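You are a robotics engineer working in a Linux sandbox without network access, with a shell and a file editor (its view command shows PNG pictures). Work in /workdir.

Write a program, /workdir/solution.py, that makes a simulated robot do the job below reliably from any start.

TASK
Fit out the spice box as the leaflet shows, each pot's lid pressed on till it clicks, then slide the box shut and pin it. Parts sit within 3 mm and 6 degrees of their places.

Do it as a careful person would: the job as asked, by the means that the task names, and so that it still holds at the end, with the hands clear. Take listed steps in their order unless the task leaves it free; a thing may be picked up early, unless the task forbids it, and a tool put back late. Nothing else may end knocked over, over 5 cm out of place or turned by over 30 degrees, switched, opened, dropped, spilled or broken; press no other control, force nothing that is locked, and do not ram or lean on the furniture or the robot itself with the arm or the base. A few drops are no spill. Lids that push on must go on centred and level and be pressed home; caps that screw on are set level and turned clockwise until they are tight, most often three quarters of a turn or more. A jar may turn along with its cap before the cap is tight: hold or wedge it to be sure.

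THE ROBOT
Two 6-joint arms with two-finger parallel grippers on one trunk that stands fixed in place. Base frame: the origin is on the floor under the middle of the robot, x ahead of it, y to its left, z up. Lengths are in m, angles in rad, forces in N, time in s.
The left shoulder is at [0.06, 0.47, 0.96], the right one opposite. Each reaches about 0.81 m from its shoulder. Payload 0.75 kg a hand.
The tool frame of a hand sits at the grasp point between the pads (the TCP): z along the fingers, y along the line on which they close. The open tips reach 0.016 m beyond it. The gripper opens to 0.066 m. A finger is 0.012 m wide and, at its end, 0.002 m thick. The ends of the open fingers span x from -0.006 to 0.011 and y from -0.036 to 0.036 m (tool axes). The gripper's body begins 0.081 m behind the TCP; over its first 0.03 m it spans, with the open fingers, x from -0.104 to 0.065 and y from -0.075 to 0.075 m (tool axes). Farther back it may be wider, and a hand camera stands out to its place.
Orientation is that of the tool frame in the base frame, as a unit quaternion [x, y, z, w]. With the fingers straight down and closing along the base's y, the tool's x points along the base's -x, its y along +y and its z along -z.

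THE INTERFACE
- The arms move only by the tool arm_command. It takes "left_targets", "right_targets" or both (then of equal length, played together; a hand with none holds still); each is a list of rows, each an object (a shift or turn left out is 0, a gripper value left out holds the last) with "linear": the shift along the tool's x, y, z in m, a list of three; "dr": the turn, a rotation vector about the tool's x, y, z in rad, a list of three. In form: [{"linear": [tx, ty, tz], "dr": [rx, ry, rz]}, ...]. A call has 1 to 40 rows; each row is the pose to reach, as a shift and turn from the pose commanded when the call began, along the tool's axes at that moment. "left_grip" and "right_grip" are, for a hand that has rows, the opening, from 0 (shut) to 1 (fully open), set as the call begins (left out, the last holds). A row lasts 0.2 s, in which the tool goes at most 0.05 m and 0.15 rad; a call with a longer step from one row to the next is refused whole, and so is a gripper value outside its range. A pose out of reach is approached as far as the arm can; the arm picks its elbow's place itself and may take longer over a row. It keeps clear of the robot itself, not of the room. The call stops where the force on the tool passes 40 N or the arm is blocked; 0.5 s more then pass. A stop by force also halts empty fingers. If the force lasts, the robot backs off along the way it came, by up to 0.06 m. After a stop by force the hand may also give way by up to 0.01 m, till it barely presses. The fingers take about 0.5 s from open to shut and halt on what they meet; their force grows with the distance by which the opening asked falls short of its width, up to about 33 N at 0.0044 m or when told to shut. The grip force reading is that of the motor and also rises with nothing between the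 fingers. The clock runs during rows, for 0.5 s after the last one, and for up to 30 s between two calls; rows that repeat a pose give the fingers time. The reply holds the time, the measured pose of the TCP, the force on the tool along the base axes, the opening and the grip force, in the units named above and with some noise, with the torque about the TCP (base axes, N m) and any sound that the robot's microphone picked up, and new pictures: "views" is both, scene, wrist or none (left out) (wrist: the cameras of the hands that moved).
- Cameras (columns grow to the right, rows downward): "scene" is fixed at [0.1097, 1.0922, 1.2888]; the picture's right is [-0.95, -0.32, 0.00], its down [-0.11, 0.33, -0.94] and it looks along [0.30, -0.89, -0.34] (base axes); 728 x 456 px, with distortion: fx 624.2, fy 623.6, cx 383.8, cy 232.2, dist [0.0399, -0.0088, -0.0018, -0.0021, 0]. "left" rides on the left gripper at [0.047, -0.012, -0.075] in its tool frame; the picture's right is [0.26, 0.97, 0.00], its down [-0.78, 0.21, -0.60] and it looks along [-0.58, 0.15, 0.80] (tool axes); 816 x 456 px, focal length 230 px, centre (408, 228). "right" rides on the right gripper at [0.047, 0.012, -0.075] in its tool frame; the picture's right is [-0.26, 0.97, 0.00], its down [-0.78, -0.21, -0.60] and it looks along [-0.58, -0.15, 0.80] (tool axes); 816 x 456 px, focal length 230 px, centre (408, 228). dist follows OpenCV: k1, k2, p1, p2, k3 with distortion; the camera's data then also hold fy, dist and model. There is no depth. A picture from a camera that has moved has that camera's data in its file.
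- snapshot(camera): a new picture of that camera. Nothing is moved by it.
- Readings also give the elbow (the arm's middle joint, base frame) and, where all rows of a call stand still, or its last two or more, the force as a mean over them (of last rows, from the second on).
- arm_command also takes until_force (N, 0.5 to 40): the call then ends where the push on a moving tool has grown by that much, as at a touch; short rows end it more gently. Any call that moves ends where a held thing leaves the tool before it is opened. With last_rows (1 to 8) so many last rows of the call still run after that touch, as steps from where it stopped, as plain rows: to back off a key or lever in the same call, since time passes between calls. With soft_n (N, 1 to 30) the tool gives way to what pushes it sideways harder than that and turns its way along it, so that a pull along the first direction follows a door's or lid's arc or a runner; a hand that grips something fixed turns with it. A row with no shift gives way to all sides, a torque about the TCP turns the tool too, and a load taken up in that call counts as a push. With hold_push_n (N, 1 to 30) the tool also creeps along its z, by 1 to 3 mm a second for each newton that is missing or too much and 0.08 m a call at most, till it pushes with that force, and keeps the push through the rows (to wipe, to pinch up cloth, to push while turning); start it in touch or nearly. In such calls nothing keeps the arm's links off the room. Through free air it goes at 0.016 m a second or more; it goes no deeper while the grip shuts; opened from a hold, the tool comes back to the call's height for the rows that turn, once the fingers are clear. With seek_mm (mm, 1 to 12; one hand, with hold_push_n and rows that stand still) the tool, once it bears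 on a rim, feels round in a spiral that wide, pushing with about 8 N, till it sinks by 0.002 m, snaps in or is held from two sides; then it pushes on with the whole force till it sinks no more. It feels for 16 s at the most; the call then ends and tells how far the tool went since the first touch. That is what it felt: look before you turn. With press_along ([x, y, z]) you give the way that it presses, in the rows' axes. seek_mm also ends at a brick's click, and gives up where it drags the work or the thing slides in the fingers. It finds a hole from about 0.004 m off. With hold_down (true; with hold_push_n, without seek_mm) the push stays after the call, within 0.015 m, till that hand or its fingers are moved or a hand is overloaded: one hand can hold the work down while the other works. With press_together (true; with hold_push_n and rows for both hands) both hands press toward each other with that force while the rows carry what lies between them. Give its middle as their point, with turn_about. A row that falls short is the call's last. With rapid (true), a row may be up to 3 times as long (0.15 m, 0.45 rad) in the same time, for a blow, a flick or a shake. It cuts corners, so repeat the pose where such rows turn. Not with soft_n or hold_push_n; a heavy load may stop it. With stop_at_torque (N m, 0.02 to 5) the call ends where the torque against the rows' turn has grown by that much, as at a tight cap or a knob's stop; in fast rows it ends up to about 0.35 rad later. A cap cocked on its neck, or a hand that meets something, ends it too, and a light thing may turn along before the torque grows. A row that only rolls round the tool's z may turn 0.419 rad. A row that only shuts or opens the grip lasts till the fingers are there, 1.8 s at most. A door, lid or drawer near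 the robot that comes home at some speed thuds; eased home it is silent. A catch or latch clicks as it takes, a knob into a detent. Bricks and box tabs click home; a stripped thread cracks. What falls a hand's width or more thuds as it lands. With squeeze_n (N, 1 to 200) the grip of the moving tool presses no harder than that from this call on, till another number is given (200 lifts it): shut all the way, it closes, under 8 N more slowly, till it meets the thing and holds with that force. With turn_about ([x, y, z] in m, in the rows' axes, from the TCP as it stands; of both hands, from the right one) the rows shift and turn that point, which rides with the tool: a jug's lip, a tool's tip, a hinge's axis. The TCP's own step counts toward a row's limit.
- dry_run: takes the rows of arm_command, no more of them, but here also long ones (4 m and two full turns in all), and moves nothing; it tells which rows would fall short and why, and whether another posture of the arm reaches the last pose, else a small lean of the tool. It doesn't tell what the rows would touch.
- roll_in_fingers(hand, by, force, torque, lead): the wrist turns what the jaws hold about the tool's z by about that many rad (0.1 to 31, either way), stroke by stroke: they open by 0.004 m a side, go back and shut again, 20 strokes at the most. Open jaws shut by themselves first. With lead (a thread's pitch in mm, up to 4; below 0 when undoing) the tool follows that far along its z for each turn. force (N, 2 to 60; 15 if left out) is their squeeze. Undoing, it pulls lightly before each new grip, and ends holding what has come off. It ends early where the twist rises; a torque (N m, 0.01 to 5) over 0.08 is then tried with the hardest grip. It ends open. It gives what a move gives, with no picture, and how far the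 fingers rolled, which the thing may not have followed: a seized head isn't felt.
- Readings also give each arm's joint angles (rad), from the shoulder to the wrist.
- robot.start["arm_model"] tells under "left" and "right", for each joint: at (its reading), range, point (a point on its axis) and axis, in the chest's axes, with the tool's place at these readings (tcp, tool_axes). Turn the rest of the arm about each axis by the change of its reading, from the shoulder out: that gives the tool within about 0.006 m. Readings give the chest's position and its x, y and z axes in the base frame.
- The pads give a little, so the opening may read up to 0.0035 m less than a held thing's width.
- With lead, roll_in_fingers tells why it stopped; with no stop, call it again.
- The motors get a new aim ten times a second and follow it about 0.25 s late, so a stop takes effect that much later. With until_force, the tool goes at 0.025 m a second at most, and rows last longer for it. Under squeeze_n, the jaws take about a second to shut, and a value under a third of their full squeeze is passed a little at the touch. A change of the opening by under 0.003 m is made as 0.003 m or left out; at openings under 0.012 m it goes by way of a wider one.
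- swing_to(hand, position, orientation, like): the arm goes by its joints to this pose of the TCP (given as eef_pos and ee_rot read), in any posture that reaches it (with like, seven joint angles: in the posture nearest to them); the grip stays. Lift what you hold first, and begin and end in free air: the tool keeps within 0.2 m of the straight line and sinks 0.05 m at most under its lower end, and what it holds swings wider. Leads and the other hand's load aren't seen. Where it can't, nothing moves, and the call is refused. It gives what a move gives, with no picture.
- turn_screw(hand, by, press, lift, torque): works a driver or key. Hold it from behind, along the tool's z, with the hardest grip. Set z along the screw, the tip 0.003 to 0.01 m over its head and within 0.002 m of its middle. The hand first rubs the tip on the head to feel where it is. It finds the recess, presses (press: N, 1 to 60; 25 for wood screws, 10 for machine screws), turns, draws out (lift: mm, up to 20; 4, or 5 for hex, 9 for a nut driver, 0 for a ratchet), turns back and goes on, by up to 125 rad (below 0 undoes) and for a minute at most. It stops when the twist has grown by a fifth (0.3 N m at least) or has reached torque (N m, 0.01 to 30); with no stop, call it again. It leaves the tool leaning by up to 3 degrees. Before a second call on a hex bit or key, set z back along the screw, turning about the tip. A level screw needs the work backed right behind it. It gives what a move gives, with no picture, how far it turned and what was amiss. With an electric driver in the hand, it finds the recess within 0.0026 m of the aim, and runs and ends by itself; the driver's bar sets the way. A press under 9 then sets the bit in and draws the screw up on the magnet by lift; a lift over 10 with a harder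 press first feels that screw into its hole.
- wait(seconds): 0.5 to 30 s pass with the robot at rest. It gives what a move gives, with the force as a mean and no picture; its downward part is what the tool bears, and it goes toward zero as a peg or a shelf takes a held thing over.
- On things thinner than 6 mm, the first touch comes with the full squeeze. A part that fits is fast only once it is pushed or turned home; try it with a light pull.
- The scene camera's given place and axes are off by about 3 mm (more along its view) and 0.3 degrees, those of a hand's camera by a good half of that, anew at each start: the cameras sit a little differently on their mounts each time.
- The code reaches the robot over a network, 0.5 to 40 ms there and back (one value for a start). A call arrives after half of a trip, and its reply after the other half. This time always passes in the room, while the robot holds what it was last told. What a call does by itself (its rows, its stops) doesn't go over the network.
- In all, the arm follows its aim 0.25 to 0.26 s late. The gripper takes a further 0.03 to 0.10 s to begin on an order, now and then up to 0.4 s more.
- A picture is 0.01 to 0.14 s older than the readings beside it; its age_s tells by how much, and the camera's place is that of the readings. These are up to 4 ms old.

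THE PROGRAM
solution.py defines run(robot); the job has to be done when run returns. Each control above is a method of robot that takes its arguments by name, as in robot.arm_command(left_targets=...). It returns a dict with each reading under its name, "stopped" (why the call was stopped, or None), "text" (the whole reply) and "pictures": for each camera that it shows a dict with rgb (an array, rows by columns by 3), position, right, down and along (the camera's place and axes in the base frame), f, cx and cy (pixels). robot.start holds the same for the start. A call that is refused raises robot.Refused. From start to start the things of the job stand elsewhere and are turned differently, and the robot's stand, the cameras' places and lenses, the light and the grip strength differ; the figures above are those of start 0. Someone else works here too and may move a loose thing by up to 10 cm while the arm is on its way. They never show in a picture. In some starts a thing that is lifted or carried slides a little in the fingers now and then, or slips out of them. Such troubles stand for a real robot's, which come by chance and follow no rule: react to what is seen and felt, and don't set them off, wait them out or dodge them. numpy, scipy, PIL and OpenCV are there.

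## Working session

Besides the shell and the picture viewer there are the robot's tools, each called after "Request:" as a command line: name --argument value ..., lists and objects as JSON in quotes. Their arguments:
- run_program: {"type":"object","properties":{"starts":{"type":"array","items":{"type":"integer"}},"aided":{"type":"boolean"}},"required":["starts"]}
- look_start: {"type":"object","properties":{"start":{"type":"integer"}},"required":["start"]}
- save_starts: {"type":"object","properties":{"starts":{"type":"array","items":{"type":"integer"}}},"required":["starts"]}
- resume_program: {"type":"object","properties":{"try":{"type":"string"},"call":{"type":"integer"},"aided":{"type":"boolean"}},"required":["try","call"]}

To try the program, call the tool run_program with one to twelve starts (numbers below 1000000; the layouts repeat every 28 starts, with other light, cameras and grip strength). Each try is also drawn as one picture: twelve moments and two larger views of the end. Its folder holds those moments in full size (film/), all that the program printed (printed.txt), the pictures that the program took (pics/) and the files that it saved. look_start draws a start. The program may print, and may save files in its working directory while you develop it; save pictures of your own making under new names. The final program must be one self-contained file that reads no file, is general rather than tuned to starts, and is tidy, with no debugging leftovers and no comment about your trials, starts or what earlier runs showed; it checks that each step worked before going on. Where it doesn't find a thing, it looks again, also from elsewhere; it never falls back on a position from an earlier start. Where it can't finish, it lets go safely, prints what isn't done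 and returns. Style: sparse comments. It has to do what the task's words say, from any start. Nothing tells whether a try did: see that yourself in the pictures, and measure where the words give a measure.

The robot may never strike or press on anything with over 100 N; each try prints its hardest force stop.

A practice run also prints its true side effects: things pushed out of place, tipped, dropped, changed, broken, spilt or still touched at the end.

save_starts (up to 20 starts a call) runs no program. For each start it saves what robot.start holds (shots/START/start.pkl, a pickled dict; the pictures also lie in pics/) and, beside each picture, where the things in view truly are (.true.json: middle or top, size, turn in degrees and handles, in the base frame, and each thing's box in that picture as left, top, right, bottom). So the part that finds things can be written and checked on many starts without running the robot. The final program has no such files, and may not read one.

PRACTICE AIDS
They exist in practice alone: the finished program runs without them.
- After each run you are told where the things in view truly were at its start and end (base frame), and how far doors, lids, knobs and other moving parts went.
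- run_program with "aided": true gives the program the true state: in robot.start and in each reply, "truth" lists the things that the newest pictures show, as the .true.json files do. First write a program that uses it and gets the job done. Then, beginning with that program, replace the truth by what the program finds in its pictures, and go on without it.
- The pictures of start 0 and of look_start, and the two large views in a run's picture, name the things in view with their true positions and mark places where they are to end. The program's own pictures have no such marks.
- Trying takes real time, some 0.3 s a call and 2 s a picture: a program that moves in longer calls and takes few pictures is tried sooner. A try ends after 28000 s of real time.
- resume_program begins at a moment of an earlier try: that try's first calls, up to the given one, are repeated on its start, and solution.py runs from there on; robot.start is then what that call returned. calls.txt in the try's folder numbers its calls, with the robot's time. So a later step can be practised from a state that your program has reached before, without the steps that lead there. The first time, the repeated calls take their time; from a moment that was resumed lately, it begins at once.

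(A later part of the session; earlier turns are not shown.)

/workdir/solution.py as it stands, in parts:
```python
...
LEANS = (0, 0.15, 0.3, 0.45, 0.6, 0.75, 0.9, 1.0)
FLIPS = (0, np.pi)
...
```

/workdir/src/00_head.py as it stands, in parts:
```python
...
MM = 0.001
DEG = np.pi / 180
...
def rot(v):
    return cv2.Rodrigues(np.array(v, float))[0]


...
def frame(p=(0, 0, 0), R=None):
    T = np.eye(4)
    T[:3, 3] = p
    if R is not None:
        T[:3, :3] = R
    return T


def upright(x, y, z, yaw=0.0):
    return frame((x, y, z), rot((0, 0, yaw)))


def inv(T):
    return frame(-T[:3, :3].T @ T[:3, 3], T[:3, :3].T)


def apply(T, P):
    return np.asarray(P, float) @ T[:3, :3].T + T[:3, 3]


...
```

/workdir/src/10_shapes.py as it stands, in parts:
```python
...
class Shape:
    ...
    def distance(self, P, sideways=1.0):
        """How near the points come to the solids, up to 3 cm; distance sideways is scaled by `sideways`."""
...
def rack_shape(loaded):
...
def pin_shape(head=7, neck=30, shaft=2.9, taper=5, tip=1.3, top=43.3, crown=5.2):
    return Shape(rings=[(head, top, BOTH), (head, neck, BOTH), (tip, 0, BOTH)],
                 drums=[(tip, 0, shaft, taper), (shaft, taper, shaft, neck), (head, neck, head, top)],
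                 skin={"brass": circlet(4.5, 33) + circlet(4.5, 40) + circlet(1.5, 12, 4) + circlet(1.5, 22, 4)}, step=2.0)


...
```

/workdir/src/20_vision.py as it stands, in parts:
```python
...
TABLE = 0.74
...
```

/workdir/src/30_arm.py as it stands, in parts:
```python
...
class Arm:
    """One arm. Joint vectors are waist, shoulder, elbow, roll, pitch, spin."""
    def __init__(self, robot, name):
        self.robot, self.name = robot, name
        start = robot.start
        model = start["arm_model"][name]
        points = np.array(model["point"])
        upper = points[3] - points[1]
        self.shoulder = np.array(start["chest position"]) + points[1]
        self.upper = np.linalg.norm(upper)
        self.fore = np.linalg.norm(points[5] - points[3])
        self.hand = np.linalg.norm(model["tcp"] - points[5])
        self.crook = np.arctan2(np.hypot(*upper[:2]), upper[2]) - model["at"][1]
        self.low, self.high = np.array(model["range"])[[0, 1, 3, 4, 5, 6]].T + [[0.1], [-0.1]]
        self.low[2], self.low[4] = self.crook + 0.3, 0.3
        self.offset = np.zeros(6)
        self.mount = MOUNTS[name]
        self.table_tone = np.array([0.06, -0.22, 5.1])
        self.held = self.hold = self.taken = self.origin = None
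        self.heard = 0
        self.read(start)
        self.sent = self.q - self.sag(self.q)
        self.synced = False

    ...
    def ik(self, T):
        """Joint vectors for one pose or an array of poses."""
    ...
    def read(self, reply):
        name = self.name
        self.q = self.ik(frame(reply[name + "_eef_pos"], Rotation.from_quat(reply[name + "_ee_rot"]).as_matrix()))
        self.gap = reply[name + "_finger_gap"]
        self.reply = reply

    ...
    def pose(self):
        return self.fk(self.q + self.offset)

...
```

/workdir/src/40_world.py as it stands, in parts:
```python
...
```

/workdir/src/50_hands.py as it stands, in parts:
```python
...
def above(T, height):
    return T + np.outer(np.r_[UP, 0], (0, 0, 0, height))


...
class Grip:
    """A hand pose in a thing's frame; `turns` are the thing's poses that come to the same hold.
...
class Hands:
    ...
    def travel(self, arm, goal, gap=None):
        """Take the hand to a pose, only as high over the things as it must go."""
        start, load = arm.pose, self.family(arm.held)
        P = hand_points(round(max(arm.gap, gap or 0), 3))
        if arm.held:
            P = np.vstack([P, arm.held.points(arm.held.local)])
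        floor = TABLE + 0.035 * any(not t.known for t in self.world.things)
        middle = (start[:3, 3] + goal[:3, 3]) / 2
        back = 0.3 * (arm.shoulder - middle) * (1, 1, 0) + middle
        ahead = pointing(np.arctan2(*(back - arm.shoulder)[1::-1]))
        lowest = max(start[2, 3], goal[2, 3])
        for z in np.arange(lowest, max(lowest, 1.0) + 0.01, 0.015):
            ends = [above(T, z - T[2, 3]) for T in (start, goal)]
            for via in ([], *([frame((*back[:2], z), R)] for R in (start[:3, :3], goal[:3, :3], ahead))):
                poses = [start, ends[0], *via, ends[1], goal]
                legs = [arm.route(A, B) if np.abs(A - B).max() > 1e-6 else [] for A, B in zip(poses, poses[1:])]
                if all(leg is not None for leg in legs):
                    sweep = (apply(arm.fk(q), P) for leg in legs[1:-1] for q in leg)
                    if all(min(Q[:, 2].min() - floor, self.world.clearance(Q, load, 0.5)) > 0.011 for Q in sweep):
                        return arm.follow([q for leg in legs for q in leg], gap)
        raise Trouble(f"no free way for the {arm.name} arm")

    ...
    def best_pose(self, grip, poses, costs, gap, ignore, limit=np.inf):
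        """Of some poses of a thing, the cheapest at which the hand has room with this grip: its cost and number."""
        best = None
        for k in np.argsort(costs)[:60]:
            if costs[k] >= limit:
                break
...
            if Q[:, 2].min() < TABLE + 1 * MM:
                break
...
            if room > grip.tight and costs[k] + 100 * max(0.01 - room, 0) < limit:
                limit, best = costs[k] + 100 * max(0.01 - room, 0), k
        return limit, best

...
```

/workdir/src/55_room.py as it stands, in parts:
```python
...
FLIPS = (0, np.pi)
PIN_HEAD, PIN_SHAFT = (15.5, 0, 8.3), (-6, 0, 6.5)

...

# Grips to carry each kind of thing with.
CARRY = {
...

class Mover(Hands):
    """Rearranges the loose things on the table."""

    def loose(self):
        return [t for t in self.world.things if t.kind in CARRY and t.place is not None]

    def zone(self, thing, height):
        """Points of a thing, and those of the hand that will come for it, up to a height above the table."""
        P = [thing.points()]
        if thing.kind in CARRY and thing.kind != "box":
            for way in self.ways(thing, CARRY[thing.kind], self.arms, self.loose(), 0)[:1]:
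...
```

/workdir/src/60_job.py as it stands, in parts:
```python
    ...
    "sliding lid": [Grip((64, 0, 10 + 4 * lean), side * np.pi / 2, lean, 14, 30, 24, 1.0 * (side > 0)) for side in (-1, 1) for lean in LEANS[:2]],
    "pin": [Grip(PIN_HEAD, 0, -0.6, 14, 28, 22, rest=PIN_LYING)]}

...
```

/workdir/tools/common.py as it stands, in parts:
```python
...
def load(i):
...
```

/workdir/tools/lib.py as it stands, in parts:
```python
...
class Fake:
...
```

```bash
        seat = self.insert(seats, (0.085, 0.07, 0.045, 0.03, 0.01))
        if not self.press(seat, (2,)) and not self.press(seat, (6, 12)):
            raise Trouble(f"the {name} does not go down")
        self.let_go(self.right, self.box)
        self.confirm(divider, seat, 3 * MM)

    def set_pot(self, colour):
        pot, seats = self.things[f"{colour} pot"], cell(colour, FLOOR, 0.0335) @ TURNS
        self.fetch(pot, seats)
        seat = self.insert(seats, (0.08, 0.045, 0.01))
        self.right.move(self.hand_for(self.right, self.box.pose @ seat, -0.001), step=0.005)
        self.let_go(self.right, self.box)
        self.confirm(pot, seat, 8 * MM)

    def press_lid(self, colour):
        arm, box, pot, lid = self.right, self.box, self.things[f"{colour} pot"], self.things[f"{colour} pot lid"]
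        seats = upright(*pot.local[:2, 3], FLOOR + LID_ON_POT) @ TURNS
        self.fetch(lid, seats)
        heard = arm.heard
        seat = self.insert(seats, (0.055, 0.03, 0.01, 0.003))
        home = self.press(seat, (8, 14, 20, 26), True)
        if not home and arm.heard == heard:
            raise Trouble(f"the {lid.name} did not click")
        seat = frame(cell(colour, FLOOR + LID_ON_POT)[:3, 3], seat[:3, :3])
        for _ in range(3):
            if np.hypot(*self.offset(seat)[:2]) > 0.9 * MM:
                self.steer(arm, box.pose @ seat, side=0.5 * MM)
                self.look(arm)
                self.note("centred", self.offset(seat) * 1000)
        self.let_go(arm, box)
        pot.local = upright(*lid.local[:2, 3], FLOOR)
        self.confirm(lid, seat, 2.5 * MM)

    def slide_shut(self):
        arm, box, cover = self.right, self.box, self.things["sliding lid"]
        outside = shifted(SHUT, (0.15, 0, 0.0025))
        self.fetch(cover, outside[None])
        self.hover(outside[None], 0.0)
        for x, z in ((0.147, 2.5), (0.144, 2.5), (0.135, 1.5), (0.12, 0.3), (0.09, 0), (0.05, 0), (0.015, 0), (0, 0), (-0.001, 0)):
            before = box.place.copy()
            self.steer(arm, box.pose @ shifted(SHUT, (x, 0, z * MM)), NOSE, side=1.0 * MM, height=1.0 * MM)
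            view = self.look(arm, [box])
            self.note("slide", x, self.offset(SHUT) * 1000, box in view.seen, (box.place - before) * 1000)
        self.let_go(arm, box)
        self.confirm(cover, SHUT, 2.5 * MM)

    def pin_it(self):
        arm, pin = self.right, self.things["pin"]
        self.fetch(pin, PINNED @ TURNS)
        seat = self.insert(PINNED @ TURNS, (0.05, 0.036, 0.033, 0.025, 0.015, 0.003))
        if not self.press(seat, (4, 8, 14)):
            raise Trouble("the pin does not go down")
        self.let_go(arm, self.box)
        self.confirm(pin, seat, 3 * MM)

    def persist(self, step, *arguments):
        """Try a step until it works; returns the last trouble if it does not."""
        for _ in range(6):
            try:
                self.recover()
                return step(*arguments)
            except Trouble as trouble:
                last = trouble
                self.note("TROUBLE", trouble)
        return last

    def withdraw(self):
        for arm in self.arms:
            self.park(arm)

    def steps(self):
        steps = [("find the parts", self.get_ready),
                 ("fit the lower divider", self.fit_divider, "lower divider", 0),
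                 ("fit the upper divider", self.fit_divider, "upper divider", np.pi / 2)]
        steps += [(f"set in the {colour} pot", self.set_pot, colour) for colour in COLOUR_CELLS]
        steps += [(f"press on the {colour} lid", self.press_lid, colour) for colour in COLOUR_CELLS]
        return steps + [("slide the box shut", self.slide_shut), ("pin it", self.pin_it)]


def run(robot):
    job = Job(robot)
    steps = job.steps()
    for k, (_, *step) in enumerate(steps):
        trouble = job.persist(*step)
        if trouble:
            print(f"Gave up: {trouble}. Not done: {', '.join(name for name, *_ in steps[k:])}.")
            break
    job.persist(job.withdraw)
E
python3 - <<'E'
def sub(f,a,b):
    s=open(f).read(); assert s.count(a)==1,(f,a,s.count(a)); open(f,'w').write(s.replace(a,b))
f='/workdir/src/40_world.py'
sub(f,'''    lying = frame((-0.0225, 0, 0.007), rot((0, np.pi / 2, 0)))
''','')
sub(f,'pin_shape(), [lying]','pin_shape(), [PIN_LYING]')
sub(f,'''"blue": (1, -1)}
''','''"blue": (1, -1)}
PIN_LYING = frame((-0.0225, 0, 0.007), rot((0, np.pi / 2, 0)))
''')
sub(f,'''        self.rest = rests[0]
''','''        self.kind = " ".join(word for word in name.split() if word not in (*COLOURS, "lower", "upper"))
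        self.rest = rests[0]
''')
f='/workdir/src/50_hands.py'
sub(f,'''        P, best = hand_points(gap), None
        P = np.vstack([P + h * UP for h in (0, 0, 0, 0)])
        lift = np.repeat([0, 0.015, 0.035, 0.06], len(P) // 4)[:, None] * UP
''','''        best = None
''')
sub(f,'''            Q = apply(poses[k] @ grip.tool, P) + lift
''','''            Q = apply(poses[k] @ grip.tool, hand_points(gap))
''')
sub(f,'''            room = self.world.clearance(Q, ignore)
''','''            room = self.world.clearance(np.vstack([Q + h * UP for h in (0, 0.02, 0.05)]), ignore)
''')
E
cat > tools/sim.py <<'E'
"""kinematic dry run of the planner: python3 tools/sim.py [-v] [-m] layouts"""
exec(open('/workdir/tools/lib.py').read())
from multiprocessing import Pool
import traceback
cv2.setNumThreads(1)
STANDS={14:(.729,-.18,0),19:(.768,.057,1),20:(.759,-.15,3),3:(.774,-.108,-2),1:(.807,-.18,1),2:(.778,-.13,-6),5:(.756,-.23,5),6:(.818,-.142,1),7:(.774,-.083,1),10:(.765,-.161,-3),11:(.824,-.12,0),12:(.827,-.075,1),22:(.768,-.067,4),24:(.755,-.086,-5)}
VERB='-v' in sys.argv; MOVE='-m' in sys.argv
class V: pass
def one(seed):
    i=seed%28; st,th=load(i); rng=np.random.default_rng(seed); log=[]; pics=[]; cnt=dict(calls=0,looks=0,takes=0,moved=0)
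    tr=truth_of([t for t in th.values()]); 
    class R: start=st; Refused=KeyError
    def send(s,aims,gap=None,**o):
        q=aims[-1].copy()
        for _ in range(5): q=aims[-1]+s.sag(q)
        s.q=q; s.sent=aims[-1]; cnt['calls']+=1
        if gap is not None: s.gap=gap or J.width-.0012
    def follow(s,path,gap=None): send(s,[path[-1]-s.sag(path[-1])],gap)
    def push(s,T,f,rows=4): s.heard+=1; follow(s,[s.ik(T)])
    Arm.send=send; Arm.follow=follow; Arm.trim=lambda *a,**k:None; Arm.push=push
    class S(Job):
        def note(s,*w):
            if w[0] in('relocate','TROUBLE','fetch','MOVED'): log.append(' '.join(str(x) for x in w))
        def look(s,arm,seek=(),gap=None):
            v=V(); v.felt=True; cnt['looks']+=1
            if MOVE and len(seek)==1 and seek[0].place is not None and seek[0].kind in CARRY and rng.random()<.04 and not arm.held:
                t=seek[0]
                for _ in range(50):
                    a=rng.uniform(0,7); p=t.place+np.r_[rng.uniform(.04,.1)*heading(a)[:2],rng.uniform(-.5,.5)*bool(t.turns)]; P=footprint(t.points(t.lying(p)))
                    if s.world.on_table(P)>.01 and all(distance_from(o.points(),P)>.015 for o in s.world.things if o.place is not None and o is not t) and s.world.clearance(P+TABLE*UP,s.world.things)>.01:
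                        t.place=p; s.note('MOVED',t.name,p*1000); cnt['moved']+=1; break
            v.seen=[t for t in s.world.things if t.known]; return v
        def take(s,t,way):
            s.width=way.grip.width; cnt['takes']+=1; snap(t,way); return super().take(t,way)
        def survey(s):
            w=s.world; xs=sorted(tuple(t['centre'][:2]) for n,t in th.items() if 'divider' in n); c=np.mean(xs,0)
            for t in w.things:
                if t.name in tr and t.name!='rack':
                    k=tr[t.name]; w.lay(t,(*k['centre'][:2],(k['yaw']+(-90 if t.name=='pin' else 0))*DEG),.001,.01)
            w.lay(s.things['rack'],(*c,0),.001,.01); w.corner=c-(.255,.28)
            x,y,a=STANDS.get(i,(c[0]+.215,c[1]+.2,0)); w.stand=upright(x,y,TABLE,a*DEG)@frame((-.0965,0,0))
    def snap(t=None,way=None):
        I=np.full((250,420,3),255,'u1'); f=lambda P:np.int32(np.c_[(0.45-P[:,1])*380,(0.9-P[:,0])*380]); w=J.world
        for o in w.things:
            if o.known: cv2.polylines(I,[cv2.convexHull(f(o.points()))],True,{'red':(255,0,0),'green':(0,160,0),'blue':(0,0,255),'yellow':(200,200,0)}.get(o.name.split()[0],(0,0,0)),1+(o.kind=='pot'))
            if o.known and o.name in('box','sliding lid'): cv2.polylines(I,[f(apply(o.pose,[(0,0,0),(.07,0,0)]))],False,(255,0,255))
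        cv2.polylines(I,[f(apply(w.stand,[(0,-.21,0),(0,.21,0)])),f(np.array([(.9,w.corner[1]),w.corner,(w.corner[0],.45)]))],False,(120,120,120))
        if way:
            Q=apply(t.pose@way.turn@way.grip.tool,hand_points(way.grip.opening)); cv2.polylines(I,[cv2.convexHull(f(Q[Q[:,2]<TABLE+.075]))],True,(255,140,0)); cv2.putText(I,'%s %s'%(t.name,way.arm.name),(5,15),0,.45,(0,0,0))
        pics.append(I)
    J=S(R); t0=time.time(); res='ok'
    try:
        for name,*step in J.steps():
            log.append('== '+name); tr_=J.persist(*step)
            if tr_: res='FAIL %s: %s'%(name,tr_); break
        J.withdraw()
    except Exception: res='EXC '+traceback.format_exc()
    snap()
    if VERB: save('a',grid(pics[:20],4)); print('\n'.join(log))
    open('/workdir/v/sim%d.txt'%seed,'w').write('\n'.join(log))
    return '%d %s %.0fs %s box moves %d troubles %d box %s'%(seed,res,time.time()-t0,cnt,sum(l.startswith('relocate box') and 'None' not in l for l in log),sum('TROUBLE' in l for l in log),np.round(J.box.pose[:2,3]*1000).tolist()+[round(yaw_of(J.box.pose)/DEG)])
if __name__=='__main__':
    a=[int(x) for x in sys.argv[1:] if x[0]!='-'] or range(28)
    for o in (map(one,a) if len(a)==1 else Pool(2).imap(one,a)): print(o,flush=True)
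E
export OMP_NUM_THREADS=1 OPENBLAS_NUM_THREADS=1; timeout 550 python3 tools/sim.py -v 2
```

```text
== find the parts
== fit the lower divider
relocate sliding lid present inf ('right', np.float64(0.02), 0.0, array([ 452., -496.,    0.]), 'total 0.22')
relocate box present inf ('right', np.float64(0.13), 0.0, array([ 452. , -316. , 1832.6]), 'total 0.31')
fetch lower divider (np.float64(0.76), 0.2)
== fit the upper divider
fetch upper divider (np.float64(1.32), 0.2)
== set in the red pot
fetch red pot (np.float64(0.55), 0.0)
== set in the yellow pot
fetch yellow pot None
relocate yellow pot present 14.42 ('left', np.float64(0.72), 0.45, array([  398. ,   -82. , -1047.2]), 'total 0.36')
fetch yellow pot (np.float64(0.07), 0.0)
== set in the green pot
fetch green pot None
relocate green pot present 13.42 ('right', np.float64(1.47), 0.6, array([ 416. , -154. , -523.6]), 'total 0.20')
fetch green pot (np.float64(0.0), 0.0)
== set in the blue pot
fetch blue pot (np.float64(1.32), 0.15)
== press on the red lid
fetch red pot lid None
relocate red pot lid present 17.19 ('left', np.float64(0.75), 0.45, array([  398. ,   -82. , -1047.2]), 'total 0.69')
fetch red pot lid (np.float64(0.29), 0.0)
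== press on the yellow lid
fetch yellow pot lid None
relocate yellow pot lid present 16.43 ('left', np.float64(0.61), 0.45, array([  398. ,   -82. , -1047.2]), 'total 0.69')
fetch yellow pot lid (np.float64(0.29), 0.0)
== press on the green lid
fetch green pot lid None
relocate green pot lid present 19.39 ('left', np.float64(1.5), 0.6, array([  398. ,  -118. , -1047.2]), 'total 0.59')
fetch green pot lid (np.float64(0.05), 0.0)
== press on the blue lid
fetch blue pot lid None
relocate blue pot lid present 18.44 ('left', np.float64(0.63), 0.45, array([  398. ,   -82. , -1047.2]), 'total 0.76')
fetch blue pot lid (np.float64(0.17), 0.15)
== slide the box shut
fetch sliding lid (np.float64(0.08), 0.0)
== pin it
fetch pin None
relocate pin present inf ('right', np.float64(1.45), 0.45, array([  470. ,  -496. , -1570.8]), 'total 1.76')
fetch pin (np.float64(0.7), 0.6)
2 ok 6s {'calls': 277, 'looks': 151, 'takes': 21, 'moved': 0} box moves 1 troubles 0 box [452.0, -316.0, 105]
```

View /workdir/v/a.png

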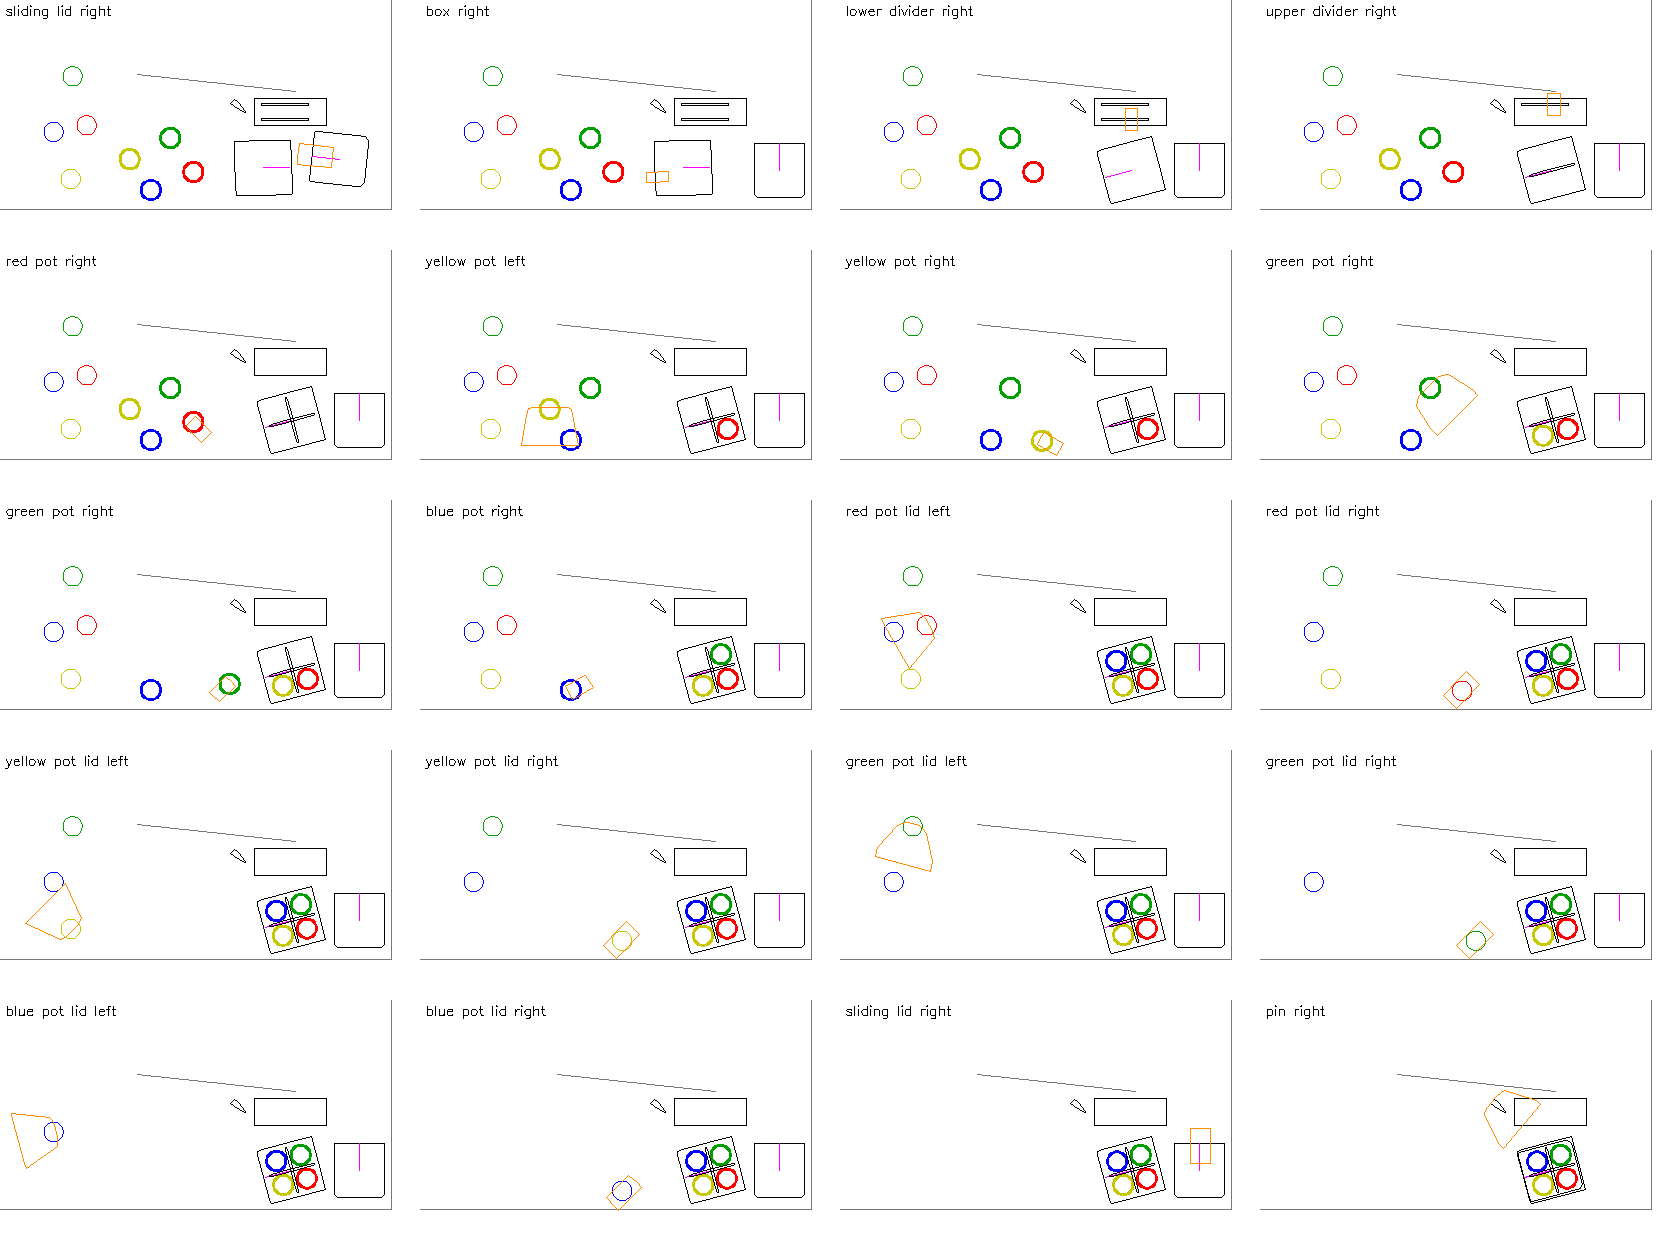

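```bash
cd /workdir; export OMP_NUM_THREADS=1 OPENBLAS_NUM_THREADS=1; timeout 570 python3 tools/sim.py
```

```text
0 ok 5s {'calls': 277, 'looks': 151, 'takes': 21, 'moved': 0} box moves 1 troubles 0 box [452.0, -294.0, 105]
1 FAIL set in the yellow pot: no free way for the right arm 2s {'calls': 67, 'looks': 37, 'takes': 11, 'moved': 0} box moves 1 troubles 6 box [506.0, -168.0, -120]
2 ok 6s {'calls': 277, 'looks': 151, 'takes': 21, 'moved': 0} box moves 1 troubles 0 box [452.0, -316.0, 105]
3 ok 5s {'calls': 277, 'looks': 151, 'takes': 21, 'moved': 0} box moves 1 troubles 0 box [402.0, -190.0, 105]
4 ok 6s {'calls': 277, 'looks': 151, 'takes': 21, 'moved': 0} box moves 1 troubles 0 box [384.0, -492.0, 90]
5 ok 6s {'calls': 265, 'looks': 147, 'takes': 20, 'moved': 0} box moves 1 troubles 0 box [456.0, -222.0, -135]
6 ok 6s {'calls': 289, 'looks': 155, 'takes': 22, 'moved': 0} box moves 1 troubles 0 box [452.0, -258.0, 105]
7 FAIL set in the green pot: no free way for the left arm 4s {'calls': 80, 'looks': 44, 'takes': 12, 'moved': 0} box moves 1 troubles 6 box [402.0, -258.0, 105]
8 ok 5s {'calls': 269, 'looks': 147, 'takes': 20, 'moved': 0} box moves 1 troubles 0 box [384.0, -528.0, 90]
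9 FAIL set in the yellow pot: the yellow pot could not be taken 3s {'calls': 67, 'looks': 37, 'takes': 5, 'moved': 0} box moves 1 troubles 6 box [452.0, -276.0, 105]
10 FAIL set in the yellow pot: no free way for the left arm 5s {'calls': 76, 'looks': 41, 'takes': 12, 'moved': 0} box moves 1 troubles 6 box [402.0, -262.0, 105]
11 FAIL set in the green pot: no free way for the right arm 4s {'calls': 103, 'looks': 52, 'takes': 14, 'moved': 0} box moves 1 troubles 6 box [452.0, -132.0, -105]
12 FAIL pin it: the pin could not be taken 6s {'calls': 250, 'looks': 136, 'takes': 19, 'moved': 0} box moves 1 troubles 6 box [452.0, -258.0, 105]
13 ok 5s {'calls': 267, 'looks': 147, 'takes': 20, 'moved': 0} box moves 1 troubles 0 box [510.0, -546.0, 180]
14 ok 6s {'calls': 283, 'looks': 151, 'takes': 21, 'moved': 0} box moves 1 troubles 0 box [402.0, -118.0, -105]
15 ok 6s {'calls': 291, 'looks': 155, 'takes': 22, 'moved': 0} box moves 1 troubles 0 box [434.0, -388.0, 90]
16 ok 6s {'calls': 297, 'looks': 159, 'takes': 23, 'moved': 0} box moves 1 troubles 2 box [452.0, -280.0, 105]
17 ok 5s {'calls': 269, 'looks': 147, 'takes': 20, 'moved': 0} box moves 1 troubles 0 box [456.0, -136.0, 135]
18 ok 6s {'calls': 279, 'looks': 151, 'takes': 21, 'moved': 0} box moves 1 troubles 0 box [402.0, -262.0, 105]
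19 ok 5s {'calls': 281, 'looks': 151, 'takes': 21, 'moved': 0} box moves 1 troubles 0 box [402.0, -428.0, 90]
20 FAIL fit the lower divider: no free way for the right arm 4s {'calls': 6, 'looks': 2, 'takes': 6, 'moved': 0} box moves 6 troubles 6 box [523.0, -41.0, 37]
21 ok 5s {'calls': 281, 'looks': 151, 'takes': 21, 'moved': 0} box moves 1 troubles 0 box [402.0, -258.0, 105]
22 FAIL set in the red pot: no free way for the right arm 2s {'calls': 55, 'looks': 30, 'takes': 10, 'moved': 0} box moves 1 troubles 6 box [402.0, -168.0, -105]
23 FAIL press on the red lid: no free way for the left arm 5s {'calls': 136, 'looks': 70, 'takes': 17, 'moved': 0} box moves 1 troubles 6 box [438.0, -204.0, 135]
24 ok 6s {'calls': 283, 'looks': 151, 'takes': 21, 'moved': 0} box moves 1 troubles 0 box [384.0, -270.0, 90]
25 ok 4s {'calls': 247, 'looks': 139, 'takes': 18, 'moved': 0} box moves 1 troubles 0 box [492.0, -150.0, -120]
26 ok 5s {'calls': 269, 'looks': 147, 'takes': 20, 'moved': 0} box moves 1 troubles 0 box [452.0, -384.0, 105]
27 ok 6s {'calls': 297, 'looks': 159, 'takes': 23, 'moved': 0} box moves 1 troubles 0 box [434.0, -334.0, 90]
```

```bash
cd /workdir; export OMP_NUM_THREADS=1 OPENBLAS_NUM_THREADS=1; python3 - <<'E'
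s=open('tools/sim.py').read()
s=s.replace("        def take(s,t,way):","""        def travel(s,arm,goal,gap=None):
            try: return super().travel(arm,goal,gap)
            except Trouble:
                log.append('  NOWAY %s from %s z %.3f to %s z %.3f up %s held %s'%(arm.name,arm.q,arm.pose[2,3],arm.ik(goal),goal[2,3],arm.ik(above(goal,.1)),arm.held and arm.held.name)); raise
        def take(s,t,way):""")
open('tools/sim.py','w').write(s)
E
python3 tools/sim.py 1 7 10 11 20 22 23 16 >/dev/null; for i in 1 7 10 11 20 22 23 16; do echo $i; grep -m1 -B1 NOWAY v/sim$i.txt; done; tail -4 v/sim9.txt; tail -4 v/sim12.txt; python3 - <<'E'
exec(open('/workdir/tools/lib.py').read())
a=Arm(Fake(load(0)[0]),'right'); print(a.low,a.high,a.crook,a.upper,a.fore,a.hand)
E
```

```text
1
fetch yellow pot (np.float64(0.98), 0.15)
  NOWAY right from [-0.27 -0.55  2.35 -0.    1.34 -0.27] z 0.980 to [ 0.98  0.93  0.89  0.09  1.2  -0.62] z 0.822 up [ 0.98  0.87  0.67  0.08  1.48 -0.59] held None
7
relocate green pot present 14.31 ('left', np.float64(1.79), 0.6, array([  366. ,  -114. , -1047.2]), 'total 0.31')
  NOWAY left from [ 0.27 -0.55  2.35  0.    1.34  0.27] z 0.980 to [-0.7   1.04  0.82 -0.08  0.69  0.13] z 0.809 up [-0.7   0.94  0.68 -0.06  0.92  0.11] held None
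10
relocate yellow pot present 15.90 ('left', np.float64(1.46), 0.45, array([  348. ,   -64. , -1047.2]), 'total 0.37')
  NOWAY left from [ 0.27 -0.55  2.35  0.    1.34  0.27] z 0.980 to [-0.6   0.99  0.87  0.04  0.84 -0.1 ] z 0.810 up [-0.6   0.9   0.71  0.04  1.09 -0.08] held None
11
fetch green pot (np.float64(0.89), 0.15)
  NOWAY right from [-0.27 -0.55  2.35 -0.    1.34 -0.27] z 0.980 to [ 0.91  0.91  0.93  0.02  1.16 -0.14] z 0.822 up [ 0.91  0.84  0.72  0.02  1.43 -0.13] held None
20
relocate box present 12.77 ('right', np.float64(0.67), 0.0, array([  384. ,  -118. , -1570.8]), 'total 1.29')
  NOWAY right from [-0.27 -0.55  2.35  0.    1.34 -0.27] z 0.980 to [ 0.73  0.87  0.92  0.    1.35 -1.49] z 0.843 up [ 0.73  0.83  0.66  0.    1.65 -1.49] held None
22
fetch red pot (np.float64(1.05), 0.15)
  NOWAY right from [-0.27 -0.55  2.35  0.    1.34 -0.27] z 0.980 to [ 1.09  0.96  0.83  0.07  1.22 -0.5 ] z 0.822 up [ 1.09  0.91  0.59  0.07  1.51 -0.48] held None
23
relocate red pot lid present 17.94 ('left', np.float64(1.73), 0.6, array([  348. ,   -78. , -1570.8]), 'total 0.51')
  NOWAY left from [ 0.27 -0.55  2.35  0.    1.34  0.27] z 0.980 to [-0.43  1.02  0.85 -0.09  0.67  0.15] z 0.811 up [-0.43  0.91  0.72 -0.07  0.91  0.12] held None
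16
fetch yellow pot None
TROUBLE the yellow pot could not be taken
fetch yellow pot None
TROUBLE the yellow pot could not be takenfetch pin None
TROUBLE the pin could not be taken
fetch pin None
TROUBLE the pin could not be taken[-2.95 -1.72  0.5  -2.95  0.3  -2.95] [2.95 1.12 3.01 2.95 2.1  2.95] 0.19604190672890143 0.30588952254040996 0.2999420277320269 0.19974230898835627
```

```bash
cd /workdir; export OMP_NUM_THREADS=1 OPENBLAS_NUM_THREADS=1; python3 - <<'E'
def sub(f,a,b):
    s=open(f).read(); assert s.count(a)==1,(f,a,s.count(a)); open(f,'w').write(s.replace(a,b))
f='/workdir/src/50_hands.py'
sub(f,'''        lowest = max(start[2, 3], goal[2, 3])
        for z in np.arange(lowest, max(lowest, 1.0) + 0.01, 0.015):
            ends = [above(T, z - T[2, 3]) for T in (start, goal)]
''','''        for z in np.arange(min(start[2, 3], goal[2, 3], 1.0), 1.01, 0.015):
            ends = [above(T, max(z - T[2, 3], 0)) for T in (start, goal)]
''')
E
python3 tools/sim.py -v 9 | tail -16 | head -8; cp v/a.png v/b.png;  python3 tools/sim.py -v 12 | tail -4; python3 -c "
import cv2,numpy as np
a=cv2.imread('/workdir/v/b.png'); b=cv2.imread('/workdir/v/a.png'); cv2.imwrite('/workdir/v/a.png',np.vstack([a,b[-250:]]))"; cat v/sim16.txt | grep -B3 -A3 TROU
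```

```text
relocate red pot present 12.84 ('right', np.float64(1.23), 0.45, array([ 416. , -150. , -523.6]), 'total 0.19')
fetch red pot (np.float64(0.0), 0.0)
== set in the yellow pot
fetch yellow pot None
TROUBLE the yellow pot could not be taken
fetch yellow pot None
TROUBLE the yellow pot could not be taken
fetch yellow pot None
TROUBLE the pin could not be taken
fetch pin None
TROUBLE the pin could not be taken
12 FAIL pin it: the pin could not be taken 6s {'calls': 250, 'looks': 136, 'takes': 19, 'moved': 0} box moves 1 troubles 6 box [452.0, -258.0, 105]
```

View /workdir/v/a.png

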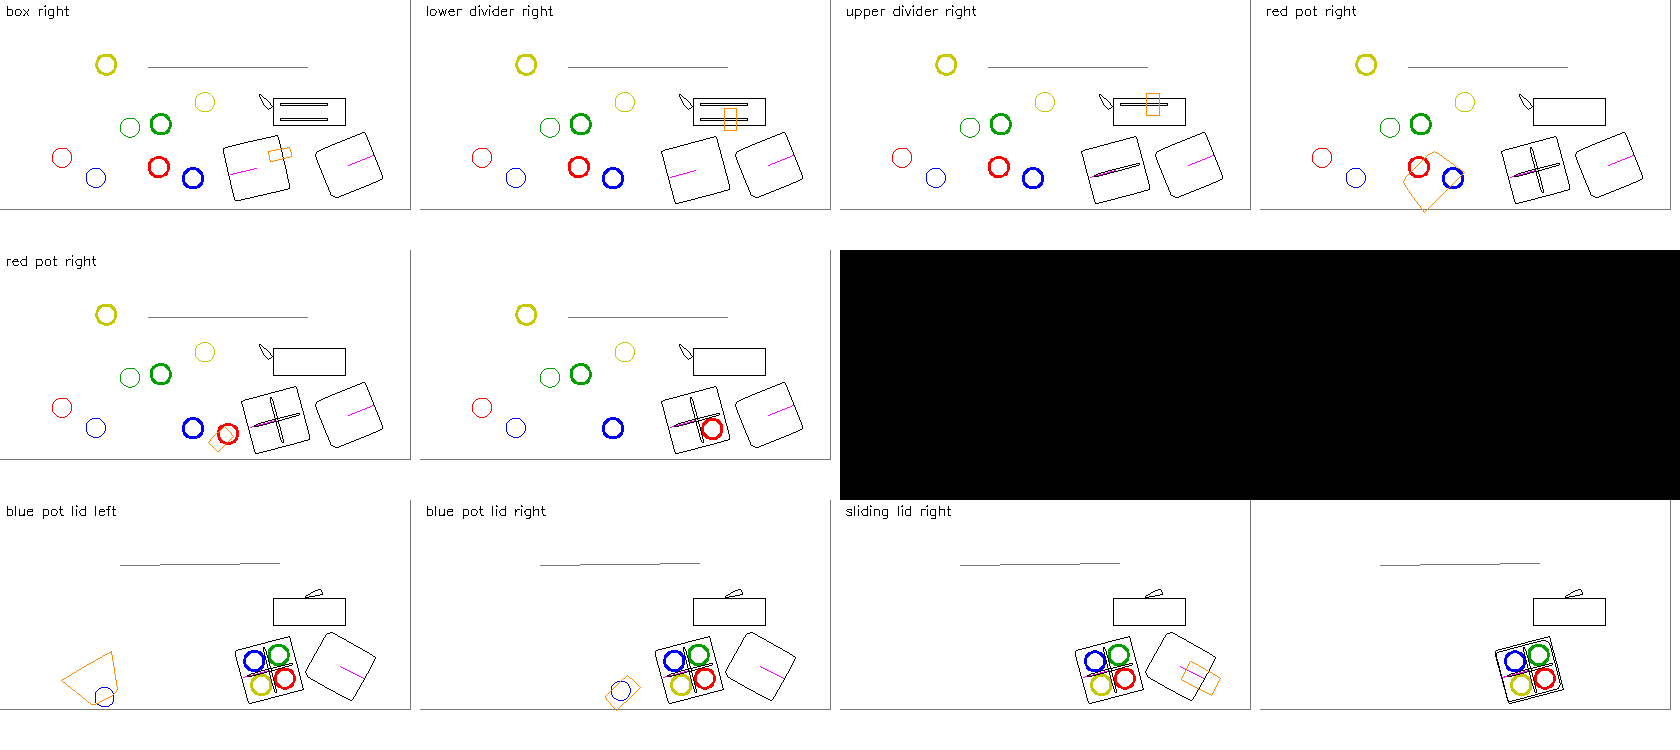

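```bash
cd /workdir; export OMP_NUM_THREADS=1 OPENBLAS_NUM_THREADS=1; cat > t.py <<'E'
exec(open('/workdir/tools/lib.py').read())
for i in range(28):
    s,th=load(i); p=th['locking pin']; c=np.mean([t['centre'][:2] for n,t in th.items() if 'divider' in n],0)
    T=upright(*p['centre'][:2],TABLE,(p['yaw']-90)*DEG)@PIN_LYING; P=apply(T,pin_shape().points)
    r=np.array(p['centre'][:2])-(.06,-.47)
    far=max(min(np.hypot(t['centre'][0]-.06,t['centre'][1]-y) for y in(.47,-.47)) for n,t in th.items() if 'pot' in n)
    print(i,p['centre'][:2],p['yaw']-90,'dist %.3f'%np.hypot(*r),'axis-radial %.0f'%abs((p['yaw']-90-np.arctan2(r[1],r[0])/DEG+90)%180-90),'to rack %.0f'%(rack_shape(False).distance(P-(*c,TABLE))*1000),'farthest pot %.3f'%far, s['chest position'])
print(s['arm_model']['right']['range'])
import pickle
for f in sorted(glob.glob('runs/01[0-4]*/ck_*.pkl'))[::4]:
    S=pickle.load(open(f,'rb')); print([np.round(a['offset']*1000) for a in S['arms'].values()])
E
python3 t.py; python3 -c "
import pickle,numpy as np
o=pickle.load(open('/workdir/v/off.pkl','rb')); print(o if len(str(o))<2500 else type(o))"
```

```text
0 [0.647, -0.118] 63.0 dist 0.684 axis-radial 32 to rack 30 farthest pot 0.672 [0.0, 0.0001, 0.96]
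1 [0.535, -0.498] 62.0 dist 0.476 axis-radial 65 to rack 30 farthest pot 0.695 [0.0001, -0.0001, 0.9599]
2 [0.619, -0.178] 50.0 dist 0.631 axis-radial 22 to rack 24 farthest pot 0.673 [-0.0002, -0.0, 0.9602]
3 [0.622, -0.185] -6.0 dist 0.630 axis-radial 33 to rack 30 farthest pot 0.682 [0.0, 0.0, 0.96]
4 [0.506, -0.251] 17.0 dist 0.497 axis-radial 9 to rack 15 farthest pot 0.663 [0.0001, 0.0, 0.9599]
5 [0.502, -0.554] -7.0 dist 0.450 axis-radial 4 to rack 30 farthest pot 0.674 [-0.0001, 0.0, 0.96]
6 [0.634, -0.52] -207.0 dist 0.576 axis-radial 22 to rack 30 farthest pot 0.717 [0.0003, -0.0001, 0.9598]
7 [0.522, -0.163] -94.0 dist 0.555 axis-radial 52 to rack 30 farthest pot 0.694 [-0.0001, -0.0001, 0.96]
8 [0.508, -0.528] -7.0 dist 0.452 axis-radial 0 to rack 30 farthest pot 0.660 [0.0, -0.0, 0.96]
9 [0.633, -0.248] -142.0 dist 0.615 axis-radial 17 to rack 4 farthest pot 0.734 [0.0001, -0.0002, 0.9601]
10 [0.512, -0.498] -54.0 dist 0.453 axis-radial 50 to rack 30 farthest pot 0.661 [0.0, 0.0002, 0.9599]
11 [0.444, -0.278] -9.0 dist 0.429 axis-radial 36 to rack 30 farthest pot 0.699 [-0.0002, 0.0, 0.9601]
12 [0.652, -0.376] -70.0 dist 0.599 axis-radial 79 to rack 3 farthest pot 0.675 [-0.0001, 0.0, 0.9599]
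13 [0.369, -0.262] -261.0 dist 0.372 axis-radial 65 to rack 30 farthest pot 0.662 [0.0, -0.0001, 0.9598]
14 [0.412, -0.252] -99.0 dist 0.414 axis-radial 49 to rack 30 farthest pot 0.649 [0.0001, -0.0001, 0.9598]
15 [0.488, -0.261] -254.0 dist 0.476 axis-radial 80 to rack 30 farthest pot 0.689 [0.0001, 0.0, 0.9599]
16 [0.501, -0.437] 45.0 dist 0.442 axis-radial 41 to rack 30 farthest pot 0.662 [0.0001, 0.0001, 0.96]
17 [0.622, -0.391] -25.0 dist 0.568 axis-radial 33 to rack 11 farthest pot 0.632 [0.0002, -0.0, 0.9599]
18 [0.461, -0.413] -50.0 dist 0.405 axis-radial 58 to rack 30 farthest pot 0.703 [-0.0, 0.0001, 0.9601]
19 [0.759, -0.313] -164.0 dist 0.716 axis-radial 3 to rack 30 farthest pot 0.670 [0.0, 0.0001, 0.9599]
20 [0.517, -0.462] -11.0 dist 0.457 axis-radial 12 to rack 30 farthest pot 0.604 [0.0001, 0.0, 0.96]
21 [0.672, -0.525] -241.0 dist 0.614 axis-radial 56 to rack 30 farthest pot 0.657 [0.0001, 0.0001, 0.96]
22 [0.489, -0.514] -11.0 dist 0.431 axis-radial 5 to rack 30 farthest pot 0.665 [-0.0001, -0.0001, 0.96]
23 [0.521, -0.503] -16.0 dist 0.462 axis-radial 12 to rack 30 farthest pot 0.691 [0.0, -0.0001, 0.9599]
24 [0.445, -0.138] -204.0 dist 0.508 axis-radial 65 to rack 30 farthest pot 0.656 [0.0002, 0.0001, 0.96]
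25 [0.497, -0.55] -65.0 dist 0.444 axis-radial 55 to rack 30 farthest pot 0.663 [-0.0001, -0.0001, 0.9599]
26 [0.729, -0.417] -136.0 dist 0.671 axis-radial 39 to rack 30 farthest pot 0.682 [0.0, -0.0001, 0.9599]
27 [0.51, -0.177] -95.0 dist 0.537 axis-radial 52 to rack 30 farthest pot 0.702 [0.0001, -0.0001, 0.96]
[[-3.05433, 3.05433], [-1.81514, 1.22173], [0.0, 0.0], [0.03491, 3.10669], [-3.05433, 3.05433], [-1.8326, 2.19911], [-3.05433, 3.05433]]
[array([  6.,  -5.,   0., -12.,   4., -72.]), array([-14.,  -6.,   8.,  35.,  -2., -28.])]
[array([  2.,  -5.,  11., -15.,  -5., -75.]), array([-10., -10.,  15.,  35.,  -3., -21.])]
[array([  5.,  -7.,   8., -19.,  -2., -73.]), array([ -9., -13.,  19.,  35.,  -8., -26.])]
[array([  7.,  -1.,   4., -18.,  -5., -71.]), array([-11., -10.,  14.,  35.,  -5., -27.])]
<class 'tuple'>
```

```bash
cd /workdir; export OMP_NUM_THREADS=1 OPENBLAS_NUM_THREADS=1; cat > tools/sub.py <<'E'
def sub(f,a,b):
    import glob
    f=glob.glob('/workdir/src/%s*'%f)[0]; s=open(f).read(); assert s.count(a)==1,(f,a,s.count(a)); open(f,'w').write(s.replace(a,b))
def cut(f,a,b,new):
    import glob
    f=glob.glob('/workdir/src/%s*'%f)[0]; s=open(f).read(); assert s.count(a)==1,(f,a,s.count(a)); i=s.index(a); j=s.index(b,i+1) if b else len(s); open(f,'w').write(s[:i]+new+s[j:])
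E
python3 - <<'E'
exec(open('/workdir/tools/sub.py').read())
sub('30',"        self.low[2], self.low[4] = self.crook + 0.3, 0.3\n","        self.high[1], self.low[2], self.low[4] = self.high[1] + 0.05, self.crook + 0.3, 0.3\n")
sub('50','''            if Q[:, 2].min() < TABLE + 1 * MM:
                break
''','''            if Q[:, 2].min() < TABLE + 1 * MM:
                continue
''')
cut('55','PIN_HEAD, PIN_SHAFT','# Grips to carry','''

def pin_grip(flip, lean, roll=0.0, aside=0.0, skew=None):
    """A grip on the lying pin's head, rolled about it or off centre (mm); or on its shaft, which the jaws then turn by `skew`."""
    if skew is None:
        turn = frame((0, aside * MM, 0), rot((0, 0, roll)))
        return Grip((15.5, 0, 8.3), flip, lean, 14, 28, 22, 2 * abs(roll) + abs(aside) / 5, PIN_LYING, -2 if aside else 2, turn[None])
    pivot = inv(PIN_LYING) @ frame((-6 * MM, 0, 0))
    turn = pivot @ upright(0, 0, 0, skew) @ inv(pivot)
    return Grip((-6, 0, 6.5), flip, lean, 5.8, 18 + 24 * abs(skew), 14, 1 + abs(skew), PIN_LYING, 2, turn[None])


''')
cut('55','    "pin": [Grip(PIN_HEAD','\n\nclass Mover','''    "pin": [pin_grip(flip, lean, *way) for lean in LEANS for flip in FLIPS
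            for way in [(roll, aside) for roll in (0, -0.1, 0.1, -0.22, 0.22) for aside in (0, -6.5, 6.5)]
            + [(0, 0, skew) for skew in (-0.7, -0.35, 0, 0.35, 0.7)]]}
''')
sub('60','[Grip(PIN_HEAD, 0, -0.6, 14, 28, 22, rest=PIN_LYING)]','[pin_grip(0, -0.6, roll) for roll in (0, -0.1, 0.1)]')
E
timeout 570 python3 tools/sim.py; grep -A4 "pin it" v/sim12.txt; grep -A4 "yellow pot$" v/sim9.txt
```

```text
0 ok 7s {'calls': 277, 'looks': 151, 'takes': 21, 'moved': 0} box moves 1 troubles 0 box [434.0, -294.0, 90]
1 ok 7s {'calls': 259, 'looks': 143, 'takes': 19, 'moved': 0} box moves 1 troubles 0 box [506.0, -168.0, -120]
2 ok 8s {'calls': 277, 'looks': 151, 'takes': 21, 'moved': 0} box moves 1 troubles 0 box [434.0, -316.0, 90]
3 ok 8s {'calls': 277, 'looks': 151, 'takes': 21, 'moved': 0} box moves 1 troubles 0 box [402.0, -190.0, 105]
4 ok 7s {'calls': 267, 'looks': 147, 'takes': 20, 'moved': 0} box moves 1 troubles 0 box [600.0, -546.0, 180]
5 ok 8s {'calls': 267, 'looks': 147, 'takes': 20, 'moved': 0} box moves 1 troubles 0 box [456.0, -222.0, -135]
6 ok 8s {'calls': 289, 'looks': 155, 'takes': 22, 'moved': 0} box moves 1 troubles 0 box [452.0, -240.0, 105]
7 ok 8s {'calls': 265, 'looks': 147, 'takes': 20, 'moved': 0} box moves 1 troubles 0 box [384.0, -258.0, 90]
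8 ok 7s {'calls': 269, 'looks': 147, 'takes': 20, 'moved': 0} box moves 1 troubles 0 box [384.0, -528.0, 90]
9 ok 8s {'calls': 275, 'looks': 151, 'takes': 21, 'moved': 0} box moves 1 troubles 0 box [452.0, -276.0, 105]
10 ok 8s {'calls': 291, 'looks': 155, 'takes': 22, 'moved': 0} box moves 1 troubles 0 box [402.0, -244.0, 105]
11 ok 8s {'calls': 283, 'looks': 151, 'takes': 21, 'moved': 0} box moves 1 troubles 0 box [452.0, -132.0, -105]
12 ok 7s {'calls': 277, 'looks': 151, 'takes': 21, 'moved': 0} box moves 1 troubles 0 box [452.0, -258.0, 105]
13 ok 7s {'calls': 269, 'looks': 147, 'takes': 20, 'moved': 0} box moves 1 troubles 0 box [402.0, -546.0, 0]
14 ok 9s {'calls': 283, 'looks': 151, 'takes': 21, 'moved': 0} box moves 1 troubles 0 box [402.0, -118.0, -105]
15 ok 8s {'calls': 291, 'looks': 155, 'takes': 22, 'moved': 0} box moves 1 troubles 0 box [434.0, -388.0, 90]
16 ok 9s {'calls': 297, 'looks': 159, 'takes': 23, 'moved': 0} box moves 1 troubles 0 box [452.0, -280.0, 105]
17 ok 7s {'calls': 269, 'looks': 147, 'takes': 20, 'moved': 0} box moves 1 troubles 0 box [456.0, -118.0, 135]
18 ok 8s {'calls': 279, 'looks': 151, 'takes': 21, 'moved': 0} box moves 1 troubles 0 box [402.0, -244.0, 105]
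19 ok 7s {'calls': 281, 'looks': 151, 'takes': 21, 'moved': 0} box moves 1 troubles 0 box [402.0, -428.0, 90]
20 ok 9s {'calls': 296, 'looks': 155, 'takes': 22, 'moved': 0} box moves 1 troubles 0 box [384.0, -118.0, -90]
21 ok 7s {'calls': 271, 'looks': 147, 'takes': 20, 'moved': 0} box moves 1 troubles 0 box [402.0, -258.0, 105]
22 ok 7s {'calls': 257, 'looks': 143, 'takes': 19, 'moved': 0} box moves 1 troubles 0 box [384.0, -186.0, -90]
23 ok 8s {'calls': 277, 'looks': 151, 'takes': 21, 'moved': 0} box moves 1 troubles 0 box [402.0, -240.0, 105]
24 ok 7s {'calls': 283, 'looks': 151, 'takes': 21, 'moved': 0} box moves 1 troubles 0 box [384.0, -288.0, 90]
25 ok 6s {'calls': 247, 'looks': 139, 'takes': 18, 'moved': 0} box moves 1 troubles 0 box [492.0, -150.0, -120]
26 ok 7s {'calls': 269, 'looks': 147, 'takes': 20, 'moved': 0} box moves 1 troubles 0 box [452.0, -384.0, 105]
27 ok 8s {'calls': 299, 'looks': 159, 'takes': 23, 'moved': 0} box moves 1 troubles 0 box [452.0, -334.0, 90]
== pin it
fetch pin None
relocate pin present inf ('right', np.float64(3.68), 1.74, array([  470.,  -456., -1309.]), 'total 1.58')
fetch pin (np.float64(0.69), 0.6)
== set in the yellow pot
fetch yellow pot None
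relocate yellow pot present 18.53 ('left', np.float64(2.53), 0.9, array([ 398. , -132. , -523.6]), 'total 0.48')
fetch yellow pot (np.float64(0.0), 0.0)
== set in the green pot
```

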